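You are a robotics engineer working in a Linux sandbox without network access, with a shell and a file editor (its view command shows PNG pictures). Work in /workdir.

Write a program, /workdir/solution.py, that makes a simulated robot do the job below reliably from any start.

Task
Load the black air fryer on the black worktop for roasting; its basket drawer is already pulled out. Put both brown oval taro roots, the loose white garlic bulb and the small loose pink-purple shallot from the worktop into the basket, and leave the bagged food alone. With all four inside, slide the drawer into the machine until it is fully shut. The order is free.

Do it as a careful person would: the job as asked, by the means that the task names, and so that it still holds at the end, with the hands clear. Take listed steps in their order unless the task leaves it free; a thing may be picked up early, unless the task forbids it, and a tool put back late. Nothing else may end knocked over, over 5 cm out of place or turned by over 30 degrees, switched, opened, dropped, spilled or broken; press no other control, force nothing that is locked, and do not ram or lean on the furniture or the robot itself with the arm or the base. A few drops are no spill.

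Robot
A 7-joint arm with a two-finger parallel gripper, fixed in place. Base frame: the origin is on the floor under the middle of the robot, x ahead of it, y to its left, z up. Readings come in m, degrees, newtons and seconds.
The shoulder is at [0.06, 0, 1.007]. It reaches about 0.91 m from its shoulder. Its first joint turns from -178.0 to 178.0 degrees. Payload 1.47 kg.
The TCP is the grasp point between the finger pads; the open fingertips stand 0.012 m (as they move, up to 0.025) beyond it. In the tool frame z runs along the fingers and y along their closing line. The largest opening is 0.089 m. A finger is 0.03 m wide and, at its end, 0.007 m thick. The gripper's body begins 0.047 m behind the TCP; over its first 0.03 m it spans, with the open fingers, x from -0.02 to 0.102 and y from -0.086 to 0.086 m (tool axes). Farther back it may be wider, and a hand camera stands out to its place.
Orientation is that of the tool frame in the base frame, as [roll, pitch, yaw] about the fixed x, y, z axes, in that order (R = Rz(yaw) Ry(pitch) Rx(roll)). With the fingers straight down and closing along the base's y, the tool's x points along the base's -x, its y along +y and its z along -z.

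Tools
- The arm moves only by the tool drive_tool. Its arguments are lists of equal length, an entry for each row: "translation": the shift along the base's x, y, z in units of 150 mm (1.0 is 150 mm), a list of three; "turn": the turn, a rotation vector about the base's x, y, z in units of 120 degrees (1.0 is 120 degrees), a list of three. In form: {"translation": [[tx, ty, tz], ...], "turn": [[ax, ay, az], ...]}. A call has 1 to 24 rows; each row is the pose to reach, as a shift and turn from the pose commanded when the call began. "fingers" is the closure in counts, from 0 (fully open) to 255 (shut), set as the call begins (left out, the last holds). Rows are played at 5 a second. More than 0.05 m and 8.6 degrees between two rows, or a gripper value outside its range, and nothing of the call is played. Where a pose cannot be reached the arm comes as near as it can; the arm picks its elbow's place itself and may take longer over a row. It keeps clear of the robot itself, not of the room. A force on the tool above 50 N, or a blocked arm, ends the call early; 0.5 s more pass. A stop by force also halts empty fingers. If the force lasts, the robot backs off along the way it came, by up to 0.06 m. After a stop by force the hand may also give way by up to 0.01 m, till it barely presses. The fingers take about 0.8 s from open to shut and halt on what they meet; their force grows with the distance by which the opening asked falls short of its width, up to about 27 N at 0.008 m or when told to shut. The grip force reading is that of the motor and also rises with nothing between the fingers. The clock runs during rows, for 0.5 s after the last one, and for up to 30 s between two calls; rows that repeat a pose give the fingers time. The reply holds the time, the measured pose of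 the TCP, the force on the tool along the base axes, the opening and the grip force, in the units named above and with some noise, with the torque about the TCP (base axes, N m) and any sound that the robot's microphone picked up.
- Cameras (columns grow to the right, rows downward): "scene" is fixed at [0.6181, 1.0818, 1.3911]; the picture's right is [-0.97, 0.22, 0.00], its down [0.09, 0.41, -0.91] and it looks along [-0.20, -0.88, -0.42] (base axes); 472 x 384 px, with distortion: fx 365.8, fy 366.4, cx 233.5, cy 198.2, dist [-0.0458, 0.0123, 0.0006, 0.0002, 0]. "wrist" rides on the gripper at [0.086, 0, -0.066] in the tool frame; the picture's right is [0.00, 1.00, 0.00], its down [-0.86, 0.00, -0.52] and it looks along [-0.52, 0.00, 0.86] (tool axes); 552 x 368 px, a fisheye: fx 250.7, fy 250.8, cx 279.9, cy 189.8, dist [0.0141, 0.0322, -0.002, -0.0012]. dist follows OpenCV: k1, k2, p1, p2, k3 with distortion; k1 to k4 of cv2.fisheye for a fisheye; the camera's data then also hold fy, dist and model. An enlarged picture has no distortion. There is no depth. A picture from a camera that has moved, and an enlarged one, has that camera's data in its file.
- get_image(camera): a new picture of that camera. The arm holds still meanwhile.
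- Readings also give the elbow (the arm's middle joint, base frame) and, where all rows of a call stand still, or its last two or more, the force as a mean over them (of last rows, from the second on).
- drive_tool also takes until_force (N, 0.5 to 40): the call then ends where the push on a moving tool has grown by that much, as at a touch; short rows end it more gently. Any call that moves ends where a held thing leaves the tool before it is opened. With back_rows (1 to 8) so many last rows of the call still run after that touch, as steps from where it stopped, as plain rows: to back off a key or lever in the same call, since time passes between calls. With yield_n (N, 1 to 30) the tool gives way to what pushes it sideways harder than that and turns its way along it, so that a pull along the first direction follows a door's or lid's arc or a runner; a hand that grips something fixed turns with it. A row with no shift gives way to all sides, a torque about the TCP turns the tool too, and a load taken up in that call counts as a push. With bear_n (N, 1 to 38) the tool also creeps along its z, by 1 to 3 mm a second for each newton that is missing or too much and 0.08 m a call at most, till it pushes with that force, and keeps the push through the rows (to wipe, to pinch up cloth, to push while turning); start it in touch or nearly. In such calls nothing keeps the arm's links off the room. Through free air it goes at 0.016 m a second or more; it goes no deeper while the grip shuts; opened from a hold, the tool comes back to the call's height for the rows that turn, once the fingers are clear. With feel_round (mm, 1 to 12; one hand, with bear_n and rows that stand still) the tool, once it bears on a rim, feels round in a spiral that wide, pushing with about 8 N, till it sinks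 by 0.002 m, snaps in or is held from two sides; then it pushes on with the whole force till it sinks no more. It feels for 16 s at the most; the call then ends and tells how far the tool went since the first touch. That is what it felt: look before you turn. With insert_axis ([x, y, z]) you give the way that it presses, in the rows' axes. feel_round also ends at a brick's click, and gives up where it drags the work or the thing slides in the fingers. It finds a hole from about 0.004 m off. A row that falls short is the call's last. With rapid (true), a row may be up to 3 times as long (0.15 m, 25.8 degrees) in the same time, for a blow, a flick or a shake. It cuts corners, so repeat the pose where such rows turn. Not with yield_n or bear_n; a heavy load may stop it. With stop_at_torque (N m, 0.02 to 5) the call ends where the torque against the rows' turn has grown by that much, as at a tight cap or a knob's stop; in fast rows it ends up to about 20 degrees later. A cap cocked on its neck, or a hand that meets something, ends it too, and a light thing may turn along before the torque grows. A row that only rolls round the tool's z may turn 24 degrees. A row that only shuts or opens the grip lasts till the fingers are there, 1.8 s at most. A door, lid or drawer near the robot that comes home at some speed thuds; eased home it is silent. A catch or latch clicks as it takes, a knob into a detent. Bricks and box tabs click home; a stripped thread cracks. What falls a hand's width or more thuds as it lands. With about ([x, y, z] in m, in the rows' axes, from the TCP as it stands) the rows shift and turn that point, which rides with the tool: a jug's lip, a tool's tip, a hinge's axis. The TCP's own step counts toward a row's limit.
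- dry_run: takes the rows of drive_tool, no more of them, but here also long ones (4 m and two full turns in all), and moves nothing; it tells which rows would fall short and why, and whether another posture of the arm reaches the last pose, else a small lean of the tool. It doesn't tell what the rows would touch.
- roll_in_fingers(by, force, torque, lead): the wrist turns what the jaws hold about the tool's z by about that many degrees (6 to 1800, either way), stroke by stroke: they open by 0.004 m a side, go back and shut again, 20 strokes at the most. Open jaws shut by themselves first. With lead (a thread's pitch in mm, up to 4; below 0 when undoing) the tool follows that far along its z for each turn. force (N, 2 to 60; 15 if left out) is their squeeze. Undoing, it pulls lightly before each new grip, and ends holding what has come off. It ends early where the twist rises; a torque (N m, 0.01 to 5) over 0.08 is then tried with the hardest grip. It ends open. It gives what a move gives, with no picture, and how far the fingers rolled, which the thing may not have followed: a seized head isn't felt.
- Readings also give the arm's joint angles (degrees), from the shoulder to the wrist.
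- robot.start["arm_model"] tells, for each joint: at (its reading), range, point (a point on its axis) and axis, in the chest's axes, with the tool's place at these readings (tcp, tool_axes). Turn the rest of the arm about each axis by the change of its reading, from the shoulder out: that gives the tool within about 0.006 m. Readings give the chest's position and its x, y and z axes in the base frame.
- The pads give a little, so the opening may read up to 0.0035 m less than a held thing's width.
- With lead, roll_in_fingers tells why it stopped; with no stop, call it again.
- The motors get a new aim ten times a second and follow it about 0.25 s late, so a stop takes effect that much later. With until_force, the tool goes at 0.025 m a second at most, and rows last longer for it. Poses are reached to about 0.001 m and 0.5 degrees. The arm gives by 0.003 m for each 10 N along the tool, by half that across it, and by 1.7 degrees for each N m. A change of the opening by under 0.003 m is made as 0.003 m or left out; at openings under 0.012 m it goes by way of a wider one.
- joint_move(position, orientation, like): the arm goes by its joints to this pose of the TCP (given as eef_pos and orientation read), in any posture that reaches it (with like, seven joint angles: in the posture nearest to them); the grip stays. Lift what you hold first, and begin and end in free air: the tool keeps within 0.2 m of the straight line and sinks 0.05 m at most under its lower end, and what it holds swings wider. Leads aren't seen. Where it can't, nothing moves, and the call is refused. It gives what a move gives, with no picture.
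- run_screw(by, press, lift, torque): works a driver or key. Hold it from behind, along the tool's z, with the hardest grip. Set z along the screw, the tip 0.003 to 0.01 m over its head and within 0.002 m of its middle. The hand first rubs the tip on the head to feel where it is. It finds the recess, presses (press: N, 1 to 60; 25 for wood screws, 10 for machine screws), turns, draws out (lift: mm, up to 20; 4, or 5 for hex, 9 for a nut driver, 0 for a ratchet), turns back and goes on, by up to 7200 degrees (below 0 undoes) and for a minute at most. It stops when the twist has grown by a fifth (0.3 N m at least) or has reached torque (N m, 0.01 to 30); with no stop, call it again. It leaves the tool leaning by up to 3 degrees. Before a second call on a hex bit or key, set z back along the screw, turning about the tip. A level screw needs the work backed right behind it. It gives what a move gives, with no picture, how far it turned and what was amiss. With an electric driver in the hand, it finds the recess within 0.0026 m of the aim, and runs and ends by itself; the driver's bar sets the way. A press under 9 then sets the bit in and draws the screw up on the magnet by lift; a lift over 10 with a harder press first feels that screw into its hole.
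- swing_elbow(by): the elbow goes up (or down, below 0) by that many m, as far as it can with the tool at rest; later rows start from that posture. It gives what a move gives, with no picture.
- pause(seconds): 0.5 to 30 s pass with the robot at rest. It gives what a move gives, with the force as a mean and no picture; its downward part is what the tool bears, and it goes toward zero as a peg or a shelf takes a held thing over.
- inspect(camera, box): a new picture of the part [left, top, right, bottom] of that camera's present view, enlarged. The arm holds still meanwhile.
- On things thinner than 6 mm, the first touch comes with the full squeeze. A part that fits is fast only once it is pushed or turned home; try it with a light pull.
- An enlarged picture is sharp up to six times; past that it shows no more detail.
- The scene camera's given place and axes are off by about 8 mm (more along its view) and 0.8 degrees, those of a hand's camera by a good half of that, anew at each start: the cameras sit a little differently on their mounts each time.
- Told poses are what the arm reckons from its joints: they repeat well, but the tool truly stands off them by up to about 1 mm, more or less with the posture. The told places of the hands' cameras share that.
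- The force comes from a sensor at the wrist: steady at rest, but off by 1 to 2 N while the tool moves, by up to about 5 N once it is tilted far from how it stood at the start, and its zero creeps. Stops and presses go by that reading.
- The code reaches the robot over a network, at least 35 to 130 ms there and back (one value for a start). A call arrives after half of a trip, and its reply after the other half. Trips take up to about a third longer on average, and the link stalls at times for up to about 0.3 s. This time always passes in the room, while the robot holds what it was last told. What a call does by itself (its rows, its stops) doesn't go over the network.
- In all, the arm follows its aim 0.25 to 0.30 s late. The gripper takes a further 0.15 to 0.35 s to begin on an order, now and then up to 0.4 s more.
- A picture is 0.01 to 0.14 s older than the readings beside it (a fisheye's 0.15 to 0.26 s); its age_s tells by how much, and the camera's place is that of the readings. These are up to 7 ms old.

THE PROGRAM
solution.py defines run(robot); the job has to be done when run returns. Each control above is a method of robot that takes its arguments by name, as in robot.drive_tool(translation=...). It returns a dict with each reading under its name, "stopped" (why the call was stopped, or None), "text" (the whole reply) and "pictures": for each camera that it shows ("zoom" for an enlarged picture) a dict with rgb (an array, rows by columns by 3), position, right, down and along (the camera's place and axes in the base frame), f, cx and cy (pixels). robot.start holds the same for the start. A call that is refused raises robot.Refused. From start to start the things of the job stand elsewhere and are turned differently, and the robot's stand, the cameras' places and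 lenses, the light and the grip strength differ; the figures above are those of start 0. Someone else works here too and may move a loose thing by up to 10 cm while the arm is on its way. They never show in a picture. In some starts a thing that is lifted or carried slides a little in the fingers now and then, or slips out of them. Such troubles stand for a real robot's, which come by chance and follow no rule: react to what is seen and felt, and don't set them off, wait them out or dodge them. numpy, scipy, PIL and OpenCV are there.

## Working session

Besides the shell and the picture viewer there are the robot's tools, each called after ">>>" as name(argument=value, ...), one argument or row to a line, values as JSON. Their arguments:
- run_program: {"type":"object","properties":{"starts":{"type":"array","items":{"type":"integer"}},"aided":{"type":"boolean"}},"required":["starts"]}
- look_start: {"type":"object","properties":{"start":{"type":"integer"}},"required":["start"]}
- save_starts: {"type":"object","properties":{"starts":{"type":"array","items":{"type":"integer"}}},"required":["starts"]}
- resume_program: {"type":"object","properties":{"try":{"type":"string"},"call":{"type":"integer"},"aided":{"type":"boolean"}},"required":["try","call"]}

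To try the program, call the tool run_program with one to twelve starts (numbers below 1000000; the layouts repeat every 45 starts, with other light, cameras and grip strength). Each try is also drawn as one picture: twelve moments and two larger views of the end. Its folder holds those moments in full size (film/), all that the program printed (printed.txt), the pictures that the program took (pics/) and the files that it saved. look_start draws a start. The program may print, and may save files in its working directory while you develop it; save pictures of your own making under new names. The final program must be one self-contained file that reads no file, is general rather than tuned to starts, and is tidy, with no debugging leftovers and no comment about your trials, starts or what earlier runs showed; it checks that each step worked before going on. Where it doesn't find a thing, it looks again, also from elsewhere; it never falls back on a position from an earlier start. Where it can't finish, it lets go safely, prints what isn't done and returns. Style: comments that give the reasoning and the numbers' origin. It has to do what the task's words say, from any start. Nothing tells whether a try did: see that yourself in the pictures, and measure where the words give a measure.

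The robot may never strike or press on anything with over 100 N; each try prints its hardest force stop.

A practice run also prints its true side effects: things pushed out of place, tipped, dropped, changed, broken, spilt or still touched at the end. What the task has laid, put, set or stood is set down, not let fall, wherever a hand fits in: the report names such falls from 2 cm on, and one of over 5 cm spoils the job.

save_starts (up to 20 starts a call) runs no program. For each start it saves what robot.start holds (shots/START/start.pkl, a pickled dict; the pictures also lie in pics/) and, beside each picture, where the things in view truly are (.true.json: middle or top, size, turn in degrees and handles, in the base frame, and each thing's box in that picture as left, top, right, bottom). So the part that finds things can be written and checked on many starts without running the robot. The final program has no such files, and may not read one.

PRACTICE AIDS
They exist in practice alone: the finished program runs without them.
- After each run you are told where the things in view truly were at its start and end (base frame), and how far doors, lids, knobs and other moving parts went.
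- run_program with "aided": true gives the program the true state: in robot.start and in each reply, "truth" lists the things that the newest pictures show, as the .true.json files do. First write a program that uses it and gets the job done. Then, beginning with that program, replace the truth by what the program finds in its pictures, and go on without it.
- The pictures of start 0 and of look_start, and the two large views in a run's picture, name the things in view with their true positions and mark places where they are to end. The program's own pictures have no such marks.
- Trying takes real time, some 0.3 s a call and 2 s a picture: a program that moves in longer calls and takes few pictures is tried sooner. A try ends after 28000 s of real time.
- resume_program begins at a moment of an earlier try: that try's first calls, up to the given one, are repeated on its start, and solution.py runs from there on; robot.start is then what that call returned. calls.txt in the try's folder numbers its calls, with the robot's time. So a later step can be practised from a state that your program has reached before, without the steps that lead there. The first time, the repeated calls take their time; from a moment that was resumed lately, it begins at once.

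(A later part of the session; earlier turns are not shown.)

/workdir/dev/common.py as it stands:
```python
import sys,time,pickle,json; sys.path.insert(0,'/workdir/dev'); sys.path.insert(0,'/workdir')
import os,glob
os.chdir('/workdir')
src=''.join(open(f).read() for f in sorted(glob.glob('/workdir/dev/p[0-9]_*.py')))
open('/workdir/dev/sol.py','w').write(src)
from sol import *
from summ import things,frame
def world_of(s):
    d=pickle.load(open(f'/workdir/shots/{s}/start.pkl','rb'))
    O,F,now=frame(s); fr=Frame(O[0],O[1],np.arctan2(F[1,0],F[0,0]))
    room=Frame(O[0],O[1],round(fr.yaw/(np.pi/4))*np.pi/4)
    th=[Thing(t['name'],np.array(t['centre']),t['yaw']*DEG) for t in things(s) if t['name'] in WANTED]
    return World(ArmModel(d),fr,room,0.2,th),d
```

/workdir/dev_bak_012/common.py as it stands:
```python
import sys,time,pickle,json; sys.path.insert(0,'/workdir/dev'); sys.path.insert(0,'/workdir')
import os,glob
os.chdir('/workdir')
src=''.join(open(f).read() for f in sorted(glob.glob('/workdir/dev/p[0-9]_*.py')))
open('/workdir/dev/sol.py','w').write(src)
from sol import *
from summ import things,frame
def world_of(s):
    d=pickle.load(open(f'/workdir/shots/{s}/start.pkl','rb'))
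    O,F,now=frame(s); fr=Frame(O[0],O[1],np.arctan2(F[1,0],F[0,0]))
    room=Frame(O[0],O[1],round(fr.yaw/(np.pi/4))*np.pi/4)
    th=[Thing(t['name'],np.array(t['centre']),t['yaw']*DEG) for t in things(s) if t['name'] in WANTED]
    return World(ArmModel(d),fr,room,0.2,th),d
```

>>> run_program(
  starts=[1036,1039,1037,1016,1038,1026,1030,138,161,153,150,169],
)

```text
start 1036: the program ran to its end; ended at 22 s after 21 calls; force stops 0; side effects: none; picture: runs/017_start1036/film.png
truly, at the start (base frame, m): taro root middle [0.066, 0.641, 0.841], turned -46.0 degrees; air fryer basket top [0.247, 0.446, 0.848], turned -45.0 degrees; taro root middle [0.012, 0.694, 0.841], turned 47.0 degrees; garlic bulb middle [0.109, 0.535, 0.837], turned -48.0 degrees; shallot middle [0.133, 0.692, 0.833], turned -172.0 degrees; air fryer drawer middle [0.189, 0.388, 0.911], slid to 0.2 (shut 0.0, open 0.2); air fryer timer dial middle [0.318, 0.442, 1.103], turned to 0.0 degrees (shut 0.0, open 240.0); air fryer heat dial middle [0.244, 0.516, 1.103], turned to 0.0 degrees (shut 0.0, open 230.0); rice cooker lid middle [0.5, 0.271, 1.004], turned -45.0 degrees; air fryer middle [0.395, 0.593, 1.01], turned -45.0 degrees; rice cooker lever middle [0.411, 0.182, 0.891], slid to -0.0 (shut 0.0, open 0.016); rice cooker pot middle [0.5, 0.271, 0.923], turned -45.0 degrees; rice cooker middle [0.496, 0.267, 0.895], turned -45.0 degrees; market bag middle [0.16, 0.538, 1.665], turned -45.0 degrees; peach cloth middle [0.653, 0.47, 1.156], its own corners [[0.535, 0.467, 1.116], [0.701, 0.348, 1.138], [0.784, 0.482, 1.154], [0.622, 0.594, 1.154]], 86% lying open; rice cooker plug middle [0.655, 0.299, 1.02], turned -135.0 degrees
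truly, at the end (base frame, m): taro root middle [0.066, 0.641, 0.841], turned -46.0 degrees; taro root middle [0.012, 0.694, 0.841], turned 47.0 degrees; garlic bulb middle [0.109, 0.535, 0.837], turned -48.0 degrees; shallot middle [0.133, 0.692, 0.833], turned -172.0 degrees; air fryer drawer middle [0.189, 0.388, 0.911], slid to 0.2 (shut 0.0, open 0.2); air fryer heat dial middle [0.244, 0.516, 1.103], turned to 0.0 degrees (shut 0.0, open 230.0); air fryer timer dial middle [0.318, 0.442, 1.103], turned to 0.0 degrees (shut 0.0, open 240.0); air fryer middle [0.395, 0.593, 1.01], turned -45.0 degrees; rice cooker lever middle [0.411, 0.182, 0.891], slid to -0.0 (shut 0.0, open 0.016); rice cooker lid middle [0.5, 0.271, 1.004], turned -45.0 degrees
truly, parts that move: air fryer drawer slides from 0 (shut) to 200 (open) mm: 200 at the start, 200 to 200 on the way, 200 at the end; air fryer timer dial turns from 0 (shut) to 240 (open) degrees: 0 at the start, 0 to 0 on the way, 0 at the end; air fryer heat dial turns from 0 (shut) to 230 (open) degrees: 0 at the start, 0 to 0 on the way, 0 at the end; rice cooker lever slides from 0 (shut) to 16 (open) mm: -0 at the start, -0 to -0 on the way, -0 at the end
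Not done: the air fryer wasn't found

start 1039: the program ran to its end; ended at 21 s after 21 calls; force stops 0; side effects: none; picture: runs/017_start1039/film.png
truly, at the start (base frame, m): taro root middle [0.073, 0.656, 0.841], turned 97.0 degrees; air fryer basket top [0.283, 0.41, 0.848], turned -45.0 degrees; taro root middle [-0.017, 0.743, 0.841], turned 17.0 degrees; garlic bulb middle [0.119, 0.551, 0.837], turned -103.0 degrees; shallot middle [0.005, 0.632, 0.833], turned -45.0 degrees; air fryer drawer middle [0.225, 0.352, 0.911], slid to 0.2 (shut 0.0, open 0.2); air fryer timer dial middle [0.353, 0.407, 1.103], turned to 0.0 degrees (shut 0.0, open 240.0); air fryer heat dial middle [0.279, 0.481, 1.103], turned to 0.0 degrees (shut 0.0, open 230.0); market bag middle [0.196, 0.503, 1.665], turned -45.0 degrees; air fryer middle [0.43, 0.558, 1.01], turned -45.0 degrees
truly, at the end (base frame, m): taro root middle [0.073, 0.656, 0.841], turned 97.0 degrees; taro root middle [-0.017, 0.743, 0.841], turned 17.0 degrees; garlic bulb middle [0.119, 0.551, 0.837], turned -103.0 degrees; shallot middle [0.005, 0.632, 0.833], turned -45.0 degrees; air fryer drawer middle [0.225, 0.352, 0.911], slid to 0.2 (shut 0.0, open 0.2); air fryer heat dial middle [0.279, 0.481, 1.103], turned to 0.0 degrees (shut 0.0, open 230.0); air fryer timer dial middle [0.353, 0.407, 1.103], turned to 0.0 degrees (shut 0.0, open 240.0); rice cooker lever middle [0.447, 0.147, 0.891], slid to -0.0 (shut 0.0, open 0.016); air fryer middle [0.43, 0.558, 1.01], turned -45.0 degrees; rice cooker lid middle [0.535, 0.236, 1.004], turned -45.0 degrees
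truly, parts that move: air fryer drawer slides from 0 (shut) to 200 (open) mm: 200 at the start, 200 to 200 on the way, 200 at the end; air fryer timer dial turns from 0 (shut) to 240 (open) degrees: 0 at the start, 0 to 0 on the way, 0 at the end; air fryer heat dial turns from 0 (shut) to 230 (open) degrees: 0 at the start, 0 to 0 on the way, 0 at the end; rice cooker lever slides from 0 (shut) to 16 (open) mm: -0 at the start, -0 to -0 on the way, -0 at the end
Not done: the air fryer wasn't found

start 1037: the program ran to its end; ended at 270 s after 133 calls; force stops 0; side effects: none; picture: runs/017_start1037/film.png
truly, at the start (base frame, m): taro root middle [0.15, 0.666, 0.841], turned 148.0 degrees; taro root middle [0.013, 0.753, 0.841], turned -171.0 degrees; garlic bulb middle [0.106, 0.771, 0.837], turned 53.0 degrees; shallot middle [0.138, 0.588, 0.833], turned -45.0 degrees; air fryer drawer middle [0.225, 0.423, 0.911], slid to 0.2 (shut 0.0, open 0.2)
truly, at the end (base frame, m): air fryer drawer middle [0.366, 0.564, 0.911], slid to 0.0 (shut 0.0, open 0.2); air fryer heat dial middle [0.279, 0.551, 1.103], turned to 0.0 degrees (shut 0.0, open 230.0); air fryer timer dial middle [0.353, 0.478, 1.103], turned to 0.0 degrees (shut 0.0, open 240.0); air fryer middle [0.43, 0.629, 1.01], turned -45.0 degrees
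truly, parts that move: air fryer drawer slides from 0 (shut) to 200 (open) mm: 200 at the start, -0 to 200 on the way, 0 at the end; air fryer heat dial turns from 0 (shut) to 230 (open) degrees: 0 at the start, 0 to 0 on the way, 0 at the end; air fryer timer dial turns from 0 (shut) to 240 (open) degrees: 0 at the start, 0 to 0 on the way, 0 at the end; rice cooker lever slides from 0 (shut) to 16 (open) mm: -0 at the start, -0 to -0 on the way, -0 at the end
Done: the four things are in the basket and the drawer is shut.

start 1016: the program ran to its end; ended at 290 s after 149 calls; force stops 0; side effects: none; picture: runs/017_start1016/film.png
truly, at the start (base frame, m): taro root middle [0.144, 0.632, 0.841], turned 142.0 degrees; air fryer basket top [0.318, 0.446, 0.848], turned -45.0 degrees; taro root middle [0.085, 0.735, 0.841], turned -2.0 degrees; garlic bulb middle [0.205, 0.672, 0.837], turned -45.0 degrees; shallot middle [0.192, 0.532, 0.833], turned -100.0 degrees; air fryer drawer middle [0.26, 0.388, 0.911], slid to 0.2 (shut 0.0, open 0.2); air fryer heat dial middle [0.315, 0.516, 1.103], turned to 0.0 degrees (shut 0.0, open 230.0); air fryer timer dial middle [0.388, 0.442, 1.103], turned to 0.0 degrees (shut 0.0, open 240.0); air fryer middle [0.465, 0.593, 1.01], turned -45.0 degrees; market bag middle [0.231, 0.538, 1.665], turned -45.0 degrees
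truly, at the end (base frame, m): air fryer drawer middle [0.401, 0.529, 0.911], slid to 0.0 (shut 0.0, open 0.2); air fryer heat dial middle [0.315, 0.516, 1.103], turned to 0.0 degrees (shut 0.0, open 230.0); air fryer timer dial middle [0.388, 0.442, 1.103], turned to 0.0 degrees (shut 0.0, open 240.0); air fryer middle [0.465, 0.593, 1.01], turned -45.0 degrees
truly, parts that move: air fryer drawer slides from 0 (shut) to 200 (open) mm: 200 at the start, -0 to 200 on the way, 0 at the end; air fryer heat dial turns from 0 (shut) to 230 (open) degrees: 0 at the start, 0 to 0 on the way, 0 at the end; air fryer timer dial turns from 0 (shut) to 240 (open) degrees: 0 at the start, 0 to 0 on the way, 0 at the end; rice cooker lever slides from 0 (shut) to 16 (open) mm: -0 at the start, -0 to -0 on the way, -0 at the end
Done: the four things are in the basket and the drawer is shut.

start 1038: the program ran to its end; ended at 231 s after 120 calls; force stops 0; side effects: none; picture: runs/017_start1038/film.png
truly, at the start (base frame, m): taro root middle [0.52, 0.33, 0.841], turned -90.0 degrees; air fryer basket top [0.54, 0.09, 0.848], turned -90.0 degrees; taro root middle [0.539, 0.427, 0.841], turned 155.0 degrees; garlic bulb middle [0.591, 0.334, 0.837], turned 136.0 degrees; shallot middle [0.547, 0.232, 0.833], turned -144.0 degrees; air fryer drawer middle [0.458, 0.09, 0.911], slid to 0.2 (shut 0.0, open 0.2); air fryer heat dial middle [0.587, 0.142, 1.103], turned to 0.0 degrees (shut 0.0, open 230.0); air fryer timer dial middle [0.587, 0.038, 1.103], turned to 0.0 degrees (shut 0.0, open 240.0); air fryer middle [0.749, 0.09, 1.01], turned -90.0 degrees; rice cooker lid middle [0.595, -0.212, 1.004], turned -90.0 degrees
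truly, at the end (base frame, m): taro root middle [0.521, 0.025, 0.869], turned 126.0 degrees; shallot middle [0.547, 0.232, 0.833], turned -144.0 degrees; air fryer drawer middle [0.459, 0.09, 0.911], slid to 0.1992 (shut 0.0, open 0.2); air fryer heat dial middle [0.587, 0.142, 1.103], turned to 0.0 degrees (shut 0.0, open 230.0); air fryer timer dial middle [0.587, 0.038, 1.103], turned to 0.0 degrees (shut 0.0, open 240.0); air fryer middle [0.748, 0.09, 1.01], turned -90.0 degrees
truly, parts that move: air fryer drawer slides from 0 (shut) to 200 (open) mm: 200 at the start, 198.7 to 200 on the way, 199.2 at the end; air fryer heat dial turns from 0 (shut) to 230 (open) degrees: 0 at the start, 0 to 0 on the way, 0 at the end; air fryer timer dial turns from 0 (shut) to 240 (open) degrees: 0 at the start, 0 to 0 on the way, 0 at the end; rice cooker lever slides from 0 (shut) to 16 (open) mm: -0 at the start, -0 to -0 on the way, -0 at the end
Not done: not in the basket: shallot; the drawer is left open

start 1026: the program ran to its end; ended at 257 s after 129 calls; force stops 0; side effects: none; picture: runs/017_start1026/film.png
truly, at the start (base frame, m): taro root middle [0.45, 0.323, 0.841], turned -72.0 degrees; air fryer basket top [0.492, 0.143, 0.848], turned -92.0 degrees; taro root middle [0.473, 0.556, 0.841], turned -161.0 degrees; garlic bulb middle [0.423, 0.407, 0.837], turned -45.0 degrees; shallot middle [0.499, 0.477, 0.833], turned -8.0 degrees; air fryer drawer middle [0.41, 0.146, 0.911], slid to 0.1443 (shut 0.0, open 0.2); air fryer heat dial middle [0.486, 0.196, 1.103], turned to 0.0 degrees (shut 0.0, open 230.0); air fryer timer dial middle [0.482, 0.092, 1.103], turned to 0.0 degrees (shut 0.0, open 240.0); air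 fryer middle [0.645, 0.139, 1.01], turned -92.0 degrees
truly, at the end (base frame, m): air fryer drawer middle [0.555, 0.141, 0.911], slid to 0.0 (shut 0.0, open 0.2); air fryer heat dial middle [0.486, 0.196, 1.103], turned to 0.0 degrees (shut 0.0, open 230.0); air fryer timer dial middle [0.482, 0.092, 1.103], turned to 0.0 degrees (shut 0.0, open 240.0); air fryer middle [0.645, 0.139, 1.01], turned -92.0 degrees
truly, parts that move: air fryer drawer slides from 0 (shut) to 200 (open) mm: 144.3 at the start, -0 to 200 on the way, 0 at the end; air fryer heat dial turns from 0 (shut) to 230 (open) degrees: 0 at the start, 0 to 0 on the way, 0 at the end; air fryer timer dial turns from 0 (shut) to 240 (open) degrees: 0 at the start, 0 to 0 on the way, 0 at the end; rice cooker lever slides from 0 (shut) to 16 (open) mm: -0 at the start, -0 to -0 on the way, -0 at the end
Done: the four things are in the basket and the drawer is shut.

start 1030: the program ran to its end; ended at 250 s after 127 calls; force stops 0; side effects: none; picture: runs/017_start1030/film.png
truly, at the start (base frame, m): taro root middle [0.468, 0.35, 0.841], turned 47.0 degrees; air fryer basket top [0.508, 0.09, 0.848], turned -90.0 degrees; taro root middle [0.485, 0.252, 0.841], turned -116.0 degrees; garlic bulb middle [0.56, 0.303, 0.837], turned 79.0 degrees; shallot middle [0.549, 0.499, 0.833], turned 120.0 degrees; air fryer drawer middle [0.426, 0.09, 0.911], slid to 0.1819 (shut 0.0, open 0.2); air fryer heat dial middle [0.537, 0.142, 1.103], turned to 0.0 degrees (shut 0.0, open 230.0); air fryer timer dial middle [0.537, 0.038, 1.103], turned to 0.0 degrees (shut 0.0, open 240.0); air fryer middle [0.698, 0.09, 1.01], turned -90.0 degrees; market bag middle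 [0.494, 0.217, 1.665], turned -90.0 degrees; bag of dried chillies middle [0.69, 0.329, 0.915], turned -90.0 degrees
truly, at the end (base frame, m): air fryer drawer middle [0.608, 0.09, 0.911], slid to 0.0 (shut 0.0, open 0.2); air fryer heat dial middle [0.538, 0.142, 1.103], turned to 0.0 degrees (shut 0.0, open 230.0); air fryer timer dial middle [0.537, 0.038, 1.103], turned to 0.0 degrees (shut 0.0, open 240.0); air fryer middle [0.698, 0.09, 1.01], turned -90.0 degrees
truly, parts that move: air fryer drawer slides from 0 (shut) to 200 (open) mm: 181.9 at the start, -0 to 200 on the way, 0 at the end; air fryer heat dial turns from 0 (shut) to 230 (open) degrees: 0 at the start, 0 to 0 on the way, 0 at the end; air fryer timer dial turns from 0 (shut) to 240 (open) degrees: 0 at the start, 0 to 0 on the way, 0 at the end; rice cooker lever slides from 0 (shut) to 16 (open) mm: -0 at the start, -0 to -0 on the way, -0 at the end
Done: the four things are in the basket and the drawer is shut.

start 138: the program ran to its end; ended at 200 s after 105 calls; force stops 0; side effects: none; picture: runs/017_start138/film.png
truly, at the start (base frame, m): taro root middle [0.52, 0.33, 0.841], turned -90.0 degrees; taro root middle [0.539, 0.427, 0.841], turned 155.0 degrees; garlic bulb middle [0.591, 0.334, 0.837], turned 136.0 degrees; shallot middle [0.547, 0.232, 0.833], turned -144.0 degrees; air fryer drawer middle [0.458, 0.09, 0.911], slid to 0.2 (shut 0.0, open 0.2)
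truly, at the end (base frame, m): taro root middle [0.523, 0.03, 0.869], turned 124.0 degrees; shallot middle [0.547, 0.232, 0.833], turned -144.0 degrees; air fryer drawer middle [0.459, 0.09, 0.911], slid to 0.1988 (shut 0.0, open 0.2); air fryer heat dial middle [0.587, 0.142, 1.103], turned to 0.0 degrees (shut 0.0, open 230.0); air fryer timer dial middle [0.587, 0.038, 1.103], turned to 0.0 degrees (shut 0.0, open 240.0); air fryer middle [0.749, 0.09, 1.01], turned -90.0 degrees
truly, parts that move: air fryer drawer slides from 0 (shut) to 200 (open) mm: 200 at the start, 198.8 to 200 on the way, 198.8 at the end; air fryer heat dial turns from 0 (shut) to 230 (open) degrees: 0 at the start, 0 to 0 on the way, 0 at the end; air fryer timer dial turns from 0 (shut) to 240 (open) degrees: 0 at the start, 0 to 0 on the way, 0 at the end; rice cooker lever slides from 0 (shut) to 16 (open) mm: -0 at the start, -0 to -0 on the way, -0 at the end
Not done: not in the basket: shallot; the drawer is left open

start 161: the program ran to its end; ended at 274 s after 134 calls; force stops 0; side effects: none; picture: runs/017_start161/film.png
truly, at the start (base frame, m): taro root middle [0.144, 0.632, 0.841], turned 142.0 degrees; air fryer basket top [0.318, 0.446, 0.848], turned -45.0 degrees; taro root middle [0.085, 0.735, 0.841], turned -2.0 degrees; garlic bulb middle [0.205, 0.672, 0.837], turned -45.0 degrees; shallot middle [0.192, 0.532, 0.833], turned -100.0 degrees; air fryer drawer middle [0.26, 0.388, 0.911], slid to 0.2 (shut 0.0, open 0.2); air fryer heat dial middle [0.315, 0.516, 1.103], turned to 0.0 degrees (shut 0.0, open 230.0); air fryer timer dial middle [0.388, 0.442, 1.103], turned to 0.0 degrees (shut 0.0, open 240.0); air fryer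 middle [0.465, 0.593, 1.01], turned -45.0 degrees
truly, at the end (base frame, m): air fryer drawer middle [0.401, 0.529, 0.911], slid to 0.0 (shut 0.0, open 0.2); air fryer heat dial middle [0.315, 0.516, 1.103], turned to 0.0 degrees (shut 0.0, open 230.0); air fryer timer dial middle [0.388, 0.442, 1.103], turned to 0.0 degrees (shut 0.0, open 240.0); air fryer middle [0.465, 0.593, 1.01], turned -45.0 degrees
truly, parts that move: air fryer drawer slides from 0 (shut) to 200 (open) mm: 200 at the start, -0 to 200 on the way, 0 at the end; air fryer heat dial turns from 0 (shut) to 230 (open) degrees: 0 at the start, 0 to 0 on the way, 0 at the end; air fryer timer dial turns from 0 (shut) to 240 (open) degrees: 0 at the start, 0 to 0 on the way, 0 at the end; rice cooker lever slides from 0 (shut) to 16 (open) mm: -0 at the start, -0 to -0 on the way, -0 at the end
Done: the four things are in the basket and the drawer is shut.

start 153: the program ran to its end; ended at 277 s after 129 calls; force stops 0; side effects: none; picture: runs/017_start153/film.png
truly, at the start (base frame, m): taro root middle [0.508, -0.164, 0.841], turned 168.0 degrees; air fryer basket top [0.41, -0.283, 0.848], turned -135.0 degrees; taro root middle [0.615, -0.097, 0.841], turned -133.0 degrees; garlic bulb middle [0.732, 0.022, 0.837], turned 4.0 degrees; shallot middle [0.773, 0.115, 0.833], turned -20.0 degrees; air fryer drawer middle [0.352, -0.225, 0.911], slid to 0.2 (shut 0.0, open 0.2); air fryer heat dial middle [0.48, -0.28, 1.103], turned to 0.0 degrees (shut 0.0, open 230.0); market bag middle [0.503, -0.196, 1.665], turned -135.0 degrees; air fryer timer dial middle [0.407, -0.353, 1.103], turned to 0.0 degrees (shut 0.0, open 240.0)
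truly, at the end (base frame, m): air fryer drawer middle [0.494, -0.366, 0.911], slid to 0.0 (shut 0.0, open 0.2); air fryer heat dial middle [0.48, -0.28, 1.103], turned to 0.0 degrees (shut 0.0, open 230.0); air fryer timer dial middle [0.407, -0.353, 1.103], turned to 0.0 degrees (shut 0.0, open 240.0); air fryer middle [0.558, -0.43, 1.01], turned -135.0 degrees
truly, parts that move: air fryer drawer slides from 0 (shut) to 200 (open) mm: 200 at the start, -0 to 200 on the way, 0 at the end; air fryer heat dial turns from 0 (shut) to 230 (open) degrees: 0 at the start, 0 to 0 on the way, 0 at the end; air fryer timer dial turns from 0 (shut) to 240 (open) degrees: 0 at the start, 0 to 0 on the way, 0 at the end; rice cooker lever slides from 0 (shut) to 16 (open) mm: -0 at the start, -0 to -0 on the way, -0 at the end
Done: the four things are in the basket and the drawer is shut.

start 150: the program ran to its end; ended at 236 s after 122 calls; force stops 0; side effects: none; picture: runs/017_start150/film.png
truly, at the start (base frame, m): taro root middle [0.55, 0.244, 0.841], turned -4.0 degrees; taro root middle [0.535, 0.6, 0.841], turned 157.0 degrees; garlic bulb middle [0.618, 0.383, 0.837], turned -6.0 degrees; shallot middle [0.535, 0.321, 0.833], turned -96.0 degrees; air fryer drawer middle [0.458, 0.09, 0.911], slid to 0.2 (shut 0.0, open 0.2)
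truly, at the end (base frame, m): air fryer drawer middle [0.658, 0.09, 0.911], slid to 0.0 (shut 0.0, open 0.2); air fryer heat dial middle [0.587, 0.142, 1.103], turned to 0.0 degrees (shut 0.0, open 230.0); air fryer timer dial middle [0.587, 0.038, 1.103], turned to 0.0 degrees (shut 0.0, open 240.0); air fryer middle [0.749, 0.09, 1.01], turned -90.0 degrees
truly, parts that move: air fryer drawer slides from 0 (shut) to 200 (open) mm: 200 at the start, -0 to 200 on the way, 0 at the end; air fryer heat dial turns from 0 (shut) to 230 (open) degrees: 0 at the start, 0 to 0 on the way, 0 at the end; air fryer timer dial turns from 0 (shut) to 240 (open) degrees: 0 at the start, 0 to 0 on the way, 0 at the end; rice cooker lever slides from 0 (shut) to 16 (open) mm: -0 at the start, -0 to -0 on the way, -0 at the end
Done: the four things are in the basket and the drawer is shut.

start 169: the program ran to its end; ended at 290 s after 133 calls; force stops 0; side effects: none; picture: runs/017_start169/film.png
truly, at the start (base frame, m): taro root middle [0.691, -0.088, 0.841], turned -17.0 degrees; air fryer basket top [0.446, -0.247, 0.848], turned -135.0 degrees; taro root middle [0.741, 0.069, 0.841], turned -60.0 degrees; garlic bulb middle [0.661, 0.012, 0.837], turned 153.0 degrees; shallot middle [0.805, -0.12, 0.833], turned -116.0 degrees; air fryer drawer middle [0.388, -0.189, 0.911], slid to 0.2 (shut 0.0, open 0.2); air fryer timer dial middle [0.442, -0.318, 1.103], turned to 0.0 degrees (shut 0.0, open 240.0); air fryer heat dial middle [0.516, -0.244, 1.103], turned to 0.0 degrees (shut 0.0, open 230.0); air fryer middle [0.593, -0.395, 1.01], turned -135.0 degrees; rice cooker lid middle [0.271, -0.5, 1.004], turned -135.0 degrees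; rice cooker pot middle [0.271, -0.5, 0.923], turned -135.0 degrees; rice cooker lever middle [0.182, -0.411, 0.891], slid to -0.0 (shut 0.0, open 0.016); peach cloth middle [0.47, -0.654, 1.156], its own corners [[0.467, -0.535, 1.116], [0.348, -0.701, 1.138], [0.482, -0.784, 1.154], [0.594, -0.622, 1.154]], 86% lying open; rice cooker middle [0.267, -0.496, 0.895], turned -135.0 degrees; basket lid middle [0.467, -0.672, 1.138], turned -135.0 degrees; rice cooker plug middle [0.299, -0.656, 1.02], turned 135.0 degrees
truly, at the end (base frame, m): air fryer drawer middle [0.529, -0.331, 0.911], slid to 0.0 (shut 0.0, open 0.2); air fryer heat dial middle [0.516, -0.244, 1.103], turned to 0.0 degrees (shut 0.0, open 230.0); air fryer timer dial middle [0.442, -0.318, 1.103], turned to 0.0 degrees (shut 0.0, open 240.0); air fryer middle [0.593, -0.395, 1.01], turned -135.0 degrees
truly, parts that move: air fryer drawer slides from 0 (shut) to 200 (open) mm: 200 at the start, -0 to 200 on the way, 0 at the end; air fryer timer dial turns from 0 (shut) to 240 (open) degrees: 0 at the start, 0 to 0 on the way, 0 at the end; air fryer heat dial turns from 0 (shut) to 230 (open) degrees: 0 at the start, 0 to 0 on the way, 0 at the end; rice cooker lever slides from 0 (shut) to 16 (open) mm: -0 at the start, -0 to -0 on the way, -0 at the end
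Done: the four things are in the basket and the drawer is shut.
```

```bash
cd /workdir; ls; ls dev; wc -l dev/p*.py; cat mk.sh; cat dev/p1_model.py
```

```text
dev
dev_bak_012
mk.sh
mont.py
pics
runs
shots
solution.py
start0
summ.py
summ2.py
v
brief.py
cal3.npy
cal3.py
clut.py
common.py
data.py
debug.py
explib.py
f2.py
faults.py
fk.py
fp.py
fp2.py
gmap.py
lastbasket.py
lost.py
mounts008.pkl
mounts009.pkl
moved.py
old_sift.py
ov.py
p1_model.py
p2_plan.py
p3_see.py
p4_find.py
p5_things.py
p6_hand.py
p7_job.py
sol.py
solution_011.py
survey.py
t2.py
tb2.py
tbasket.py
tblock.py
tcal.py
tcal2.py
tcal3.py
tcal4.py
tclose.py
tcoarse.py
tcol.py
tcov.py
tdial.py
tfind.py
tfine.py
tfine2.py
tmap.py
tmarks.py
tmatch.py
tmount.py
tmount2.py
tmount3.py
topen.py
tplan.py
trobust.py
trough.py
troute.py
tviews.py
tviews2.py
tzoom.py
viz.py
wr.py
  253 dev/p1_model.py
  353 dev/p2_plan.py
   82 dev/p3_see.py
  131 dev/p4_find.py
  155 dev/p5_things.py
   62 dev/p6_hand.py
  292 dev/p7_job.py
 1328 total
#!/bin/bash
cd /workdir && python dev/common.py && if [ "$1" = final ]; then cp dev/sol.py solution.py; else cat dev/sol.py dev/debug.py > solution.py; fi && python -m pyflakes solution.py 2>/dev/null; python -c "import ast;ast.parse(open('/workdir/solution.py').read())"; wc -l solution.py
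"""Load the air fryer with two taro roots, a garlic bulb and a shallot, then shut its drawer.

1. Find the fryer in the start pictures, then measure it from close by with the wrist camera.
2. Draw the drawer out to its end if it stands short of it: the hand needs the whole opening.
3. Thing by thing: look, choose a grasp that clears the clutter, carry, set down in the basket.
4. Count the things in the basket, push the drawer home and see that it stays there.

Lengths are in m and angles in radians unless a name or a call says degrees. A hand pose is
[x, y, z, lean_x, lean_y, spin] in the base frame: the TCP, the way and the angle by which the
wrist leans from upright, and the bearing of the wrist camera round the tool's axis.
"""
import contextlib
import functools
import itertools
from dataclasses import dataclass, field, replace

import cv2
import numpy as np
from scipy import ndimage, optimize
from scipy.spatial.transform import Rotation

DEG = np.pi / 180

# ---------------------------------------------------------------------------------------------
# Sizes, measured in calibrated pictures. They are given in the fryer's frame: the origin is on
# the floor under the handle's bar when the drawer is shut, "in" runs the way the drawer shuts,
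# "left" along the worktop to the loose things, z up. Where that frame lies is seen at run time.
# ---------------------------------------------------------------------------------------------
WORKTOP_Z = 0.82
WORKTOP_EDGE = -0.064
TRAVEL = 0.2
HANDLE_Z, HANDLE_RADIUS, HANDLE_HALF = 0.955, 0.008, 0.055
PANEL_FRONT, PANEL_BACK, PANEL_HALF, PANEL_Z = 0.047, 0.065, 0.133, (0.835, 1.005)
BASKET_MIDDLE, BASKET_INSIDE, BASKET_OUTSIDE = 0.19, 0.113, 0.123
BASKET_FLOOR, BASKET_RIM = 0.848, 0.958
DIAL_FACE, DIAL_LEFT, DIAL_Z, DIAL_RADIUS = 0.038, 0.052, 1.103, 0.019

# Boxes are (low corner, high corner).
FRYER_BOXES = [
    ((0.049, -0.150, 1.035), (0.352, 0.150, 1.200)),    # housing
    ((0.068, 0.135, 0.820), (0.352, 0.163, 1.070)),     # side walls
    ((0.068, -0.163, 0.820), (0.352, -0.135, 1.070)),
    ((0.022, 0.032, 1.082), (0.050, 0.072, 1.124)),     # dials, which must not be touched
    ((0.022, -0.072, 1.082), (0.050, -0.032, 1.124)),
]
DRAWER_BOXES = [                                        # when shut; the basket is added to these
    ((PANEL_FRONT, -PANEL_HALF, PANEL_Z[0]), (PANEL_BACK, PANEL_HALF, PANEL_Z[1])),
    ((-HANDLE_RADIUS, -HANDLE_HALF - HANDLE_RADIUS, HANDLE_Z - HANDLE_RADIUS),
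     (PANEL_FRONT, HANDLE_HALF + HANDLE_RADIUS, HANDLE_Z + HANDLE_RADIUS)),
]
# The kitchen's standing clutter, which the hand keeps out of. It is placed by the worktop's
# edge and not by the fryer's turn, because the fryer may stand askew.
ROOM_BOXES = [
    ((0.270, 0.160, 0.82), (0.450, 0.900, 1.10)),       # bags and jars along the wall
    ((0.190, 0.610, 0.82), (0.310, 0.730, 1.12)),       # utensil pot
    ((-0.085, -0.410, 0.82), (0.160, -0.185, 1.03)),    # rice cooker
    ((-0.050, 0.020, 1.44), (0.040, 0.235, 1.90)),      # market bag, hanging overhead
    ((0.060, -0.400, 1.48), (0.450, 0.900, 1.90)),      # wall shelf
]
ROOM_OVALS = [                                          # middle (2), half axes (2), foot, top
    (0.192, 0.239, 0.052, 0.062, 0.82, 1.01),           # bag of chillies
    (0.223, 0.351, 0.027, 0.027, 0.82, 1.00),           # sauce bottle
    (0.182, 0.480, 0.085, 0.085, 0.82, 0.97),           # tin
    (0.183, 0.480, 0.084, 0.097, 0.97, 1.07),           # bag of crackers on the tin
    (0.032, 0.630, 0.036, 0.036, 0.82, 0.93),           # salt jar
    (0.142, 0.640, 0.031, 0.031, 0.82, 1.04),           # water bottle
]

# Half length, half width and half height of each kind, and how many the job asks for.
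HALF_SIZE = {"taro root": (0.032, 0.023, 0.021),
             "garlic bulb": (0.023, 0.023, 0.017),
             "shallot": (0.016, 0.014, 0.013)}
WANTED = {"taro root": 2, "garlic bulb": 1, "shallot": 1}

FULL_GAP = 0.089
PAD_HALF_WIDTH, PAD_THICKNESS = 0.016, 0.007


class Unfinished(Exception):
    """The job cannot go on; the message says why."""


def unit(v):
    return v / np.linalg.norm(v, axis=-1, keepdims=True)


def dot(a, b):
    return np.sum(a * b, axis=-1, keepdims=True)


def wrap(angle, period=2 * np.pi):
    return (angle + period / 2) % period - period / 2


def grid(*axes):
    return np.array(list(itertools.product(*axes)), float)


@dataclass
class Frame:
    """An upright frame on the floor."""
    x: float
    y: float
    yaw: float

    def axes(self):
        c, s = np.cos(self.yaw), np.sin(self.yaw)
        return np.array([[c, -s, 0], [s, c, 0], [0, 0, 1]])

    def to_base(self, points):
        return np.asarray(points, float) @ self.axes().T + (self.x, self.y, 0)

    def from_base(self, points):
        return (np.asarray(points, float) - (self.x, self.y, 0)) @ self.axes()


@dataclass(eq=False)
class Thing:
    kind: str
    centre: np.ndarray
    heading: float = 0.0        # bearing of its long axis

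    @property
    def half(self):
        return np.array(HALF_SIZE[self.kind])

    def axes(self):
        return Frame(0, 0, self.heading).axes()

    def same_as(self, other):
        """Two things of a kind can't lie nearer than their width."""
        return self.kind == other.kind and np.linalg.norm(self.centre - other.centre) < 0.03


# ---------------------------------------------------------------------------------------------
# The robot's shape
# ---------------------------------------------------------------------------------------------
def tool_axes(poses):
    """Rotation matrices (columns: the tool's x, y, z) of one pose or many."""
    poses = np.asarray(poses, float)
    flat = poses.reshape(-1, 6)
    zero = np.zeros(len(flat))
    lean = Rotation.from_rotvec(np.c_[-flat[:, 4], flat[:, 3], zero])
    spin = Rotation.from_rotvec(np.c_[zero, zero, flat[:, 5]])
    return ((lean * spin).as_matrix() * (1, -1, -1)).reshape(poses.shape[:-1] + (3, 3))


def linkage(gap):
    """Angle of the fingers' 55 mm links from the tool's axis, and the fingertips' tool z."""
    angle = np.arcsin((0.0355 - (FULL_GAP - gap) / 2) / 0.055)
    return angle, 0.055 * np.cos(angle) - 0.030


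def rod(start, end, radius, count):
    """Balls (x, y, z, radius) along a line."""
    return np.c_[np.linspace(start, end, count), np.full(count, radius)]


def finger_balls(gap):
    """Both fingers as balls in the tool frame, after enlarged pictures of the hand."""
    angle, tip = linkage(gap)
    y = gap / 2
    knuckle = (0, 0.035 + 0.052 * np.sin(angle + 0.41), -0.091 + 0.052 * np.cos(angle + 0.41))
    parts = [rod((0, y + 0.012, tip - 0.045), knuckle, 0.008, 4), rod(knuckle, (0, 0.047, -0.085), 0.008, 3)]
    for x in (-0.0125, 0, 0.0125):
        parts.append(rod((x, y + 0.0035, tip - 0.0035), (x, y + 0.0035, tip - 0.036), 0.0036, 4))
    for x in (-0.007, 0.007):
        parts.append(rod((x, y + 0.009, tip - 0.012), (x, y + 0.012, tip - 0.046), 0.006, 3))
    one = np.vstack(parts)
    return np.vstack([one, one * (1, -1, 1, 1)])


def body_balls():
    """The rest of the hand: its tapering body, the box on its back, the camera and the flange."""
    parts = [rod((sx * 0.012, y, -0.059), (sx * 0.026, y, -0.140), 0.012, 6)
             for sx in (-1, 1) for y in (-0.038, -0.019, 0, 0.019, 0.038)]
    parts += [rod((-0.052, y, -0.085), (-0.052, y, -0.113), 0.005, 3) for y in (-0.012, 0.012)]
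    parts += [rod((0.091, -0.007, -0.080), (0.091, 0.007, -0.080), 0.018, 2),
              rod((0.040, 0, -0.116), (0.075, 0, -0.091), 0.009, 4),
              rod((0, -0.047, -0.162), (0, 0.047, -0.162), 0.011, 2),
              rod((0, 0, -0.160), (0, 0, -0.255), 0.042, 5)]
    return np.vstack(parts)


BODY_BALLS = body_balls()
# The forearm bows out to the right of the wrist, by 0.095. Its balls are given as how far back
# from the wrist, how far to the right, and the radius.
FOREARM_BALLS = np.array([(0, -0.022, 0.045), (0, 0.018, 0.045), (0, 0.058, 0.045), (0.035, 0.058, 0.044),
                          (0.07, 0.054, 0.044), (0.105, 0.040, 0.046), (0.14, 0.018, 0.048),
                          (0.18, 0, 0.048), (0.23, 0, 0.05), (0.28, 0, 0.055)])


def hand_balls(poses, gap, load=None):
    """Base-frame centres of the balls of hand and load at each pose, and their radii."""
    balls = np.vstack([BODY_BALLS, finger_balls(gap)] + ([] if load is None else [load]))
    return poses[..., None, :3] + balls[:, :3] @ np.swapaxes(tool_axes(poses), -1, -2), balls[:, 3]


class ArmModel:
    """The arm with its elbow up, which is the posture its controller settles in."""

    def __init__(self, start):
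        model = start["arm_model"]
        joints = np.array(model["point"])
        self.shoulder = np.array(start["chest position"]) + joints[1] @ np.array(start["chest axes"])
        self.upper = np.linalg.norm(joints[3] - joints[1])
        self.fore = np.linalg.norm(joints[5] - joints[3])
        self.fore_bend = np.arccos(unit(joints[5] - joints[3]) @ model["axis"][4])
        hand, z = np.array(model["tcp"]) - joints[5], np.array(model["tool_axes"][2])
        self.hand_length = hand @ z
        self.hand_offset = np.linalg.norm(hand - self.hand_length * z)

    def posture(self, poses):
        """The wrist's place, the forearm's direction, joints 6 and 7 and the reach to spare."""
        axes = tool_axes(poses)
        x, y, z = axes[..., 0], axes[..., 1], axes[..., 2]
        flange = poses[..., :3] - self.hand_length * z
        forearm = unit(flange - self.shoulder)
        for _ in range(4):      # the wrist's offset and the forearm's direction depend on each other
            outward = unit(forearm - dot(forearm, z) * z)
            wrist = flange - self.hand_offset * outward
            span = np.linalg.norm(wrist - self.shoulder, axis=-1, keepdims=True)
            along = (wrist - self.shoulder) / span
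            up = unit((0, 0, 1) - along[..., 2:] * along)
            cosine = (self.fore ** 2 + span ** 2 - self.upper ** 2) / (2 * self.fore * span)
            dip = np.arccos(np.clip(cosine, -1, 1)) + self.fore_bend
            forearm = np.cos(dip) * along - np.sin(dip) * up
        joint6 = np.arccos(dot(forearm, z))[..., 0]
        joint7 = -np.arctan2(dot(outward, y), dot(outward, x))[..., 0]
        return wrist, forearm, joint6, joint7, self.upper + self.fore - span[..., 0]

    def overwound(self, poses):
        """By how much joint 7 comes nearer than 10 degrees to its stop."""
        return np.maximum(np.abs(self.posture(poses)[3]) - 165 * DEG, 0)

    def bearing(self, poses):
        return np.arctan2(poses[..., 1] - self.shoulder[1], poses[..., 0] - self.shoulder[0])

    def unwound(self, poses, joint7=None):
        """The same poses with the spin counted as joint 7 counts it, so that no way between
        two of them runs over that joint's stop."""
        poses = np.array(poses, float)
        near = self.bearing(poses) - (self.posture(poses)[3] if joint7 is None else joint7)
        poses[..., 5] = near + wrap(poses[..., 5] - near)
        return poses

    def pose(self, frame, local):
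        """Base-frame poses of poses given in a frame."""
        local = np.asarray(local, float)
        lean = local[..., 3:5] @ frame.axes()[:2, :2].T
        return self.unwound(np.concatenate([frame.to_base(local[..., :3]), lean, local[..., 5:] + frame.yaw], -1))
```

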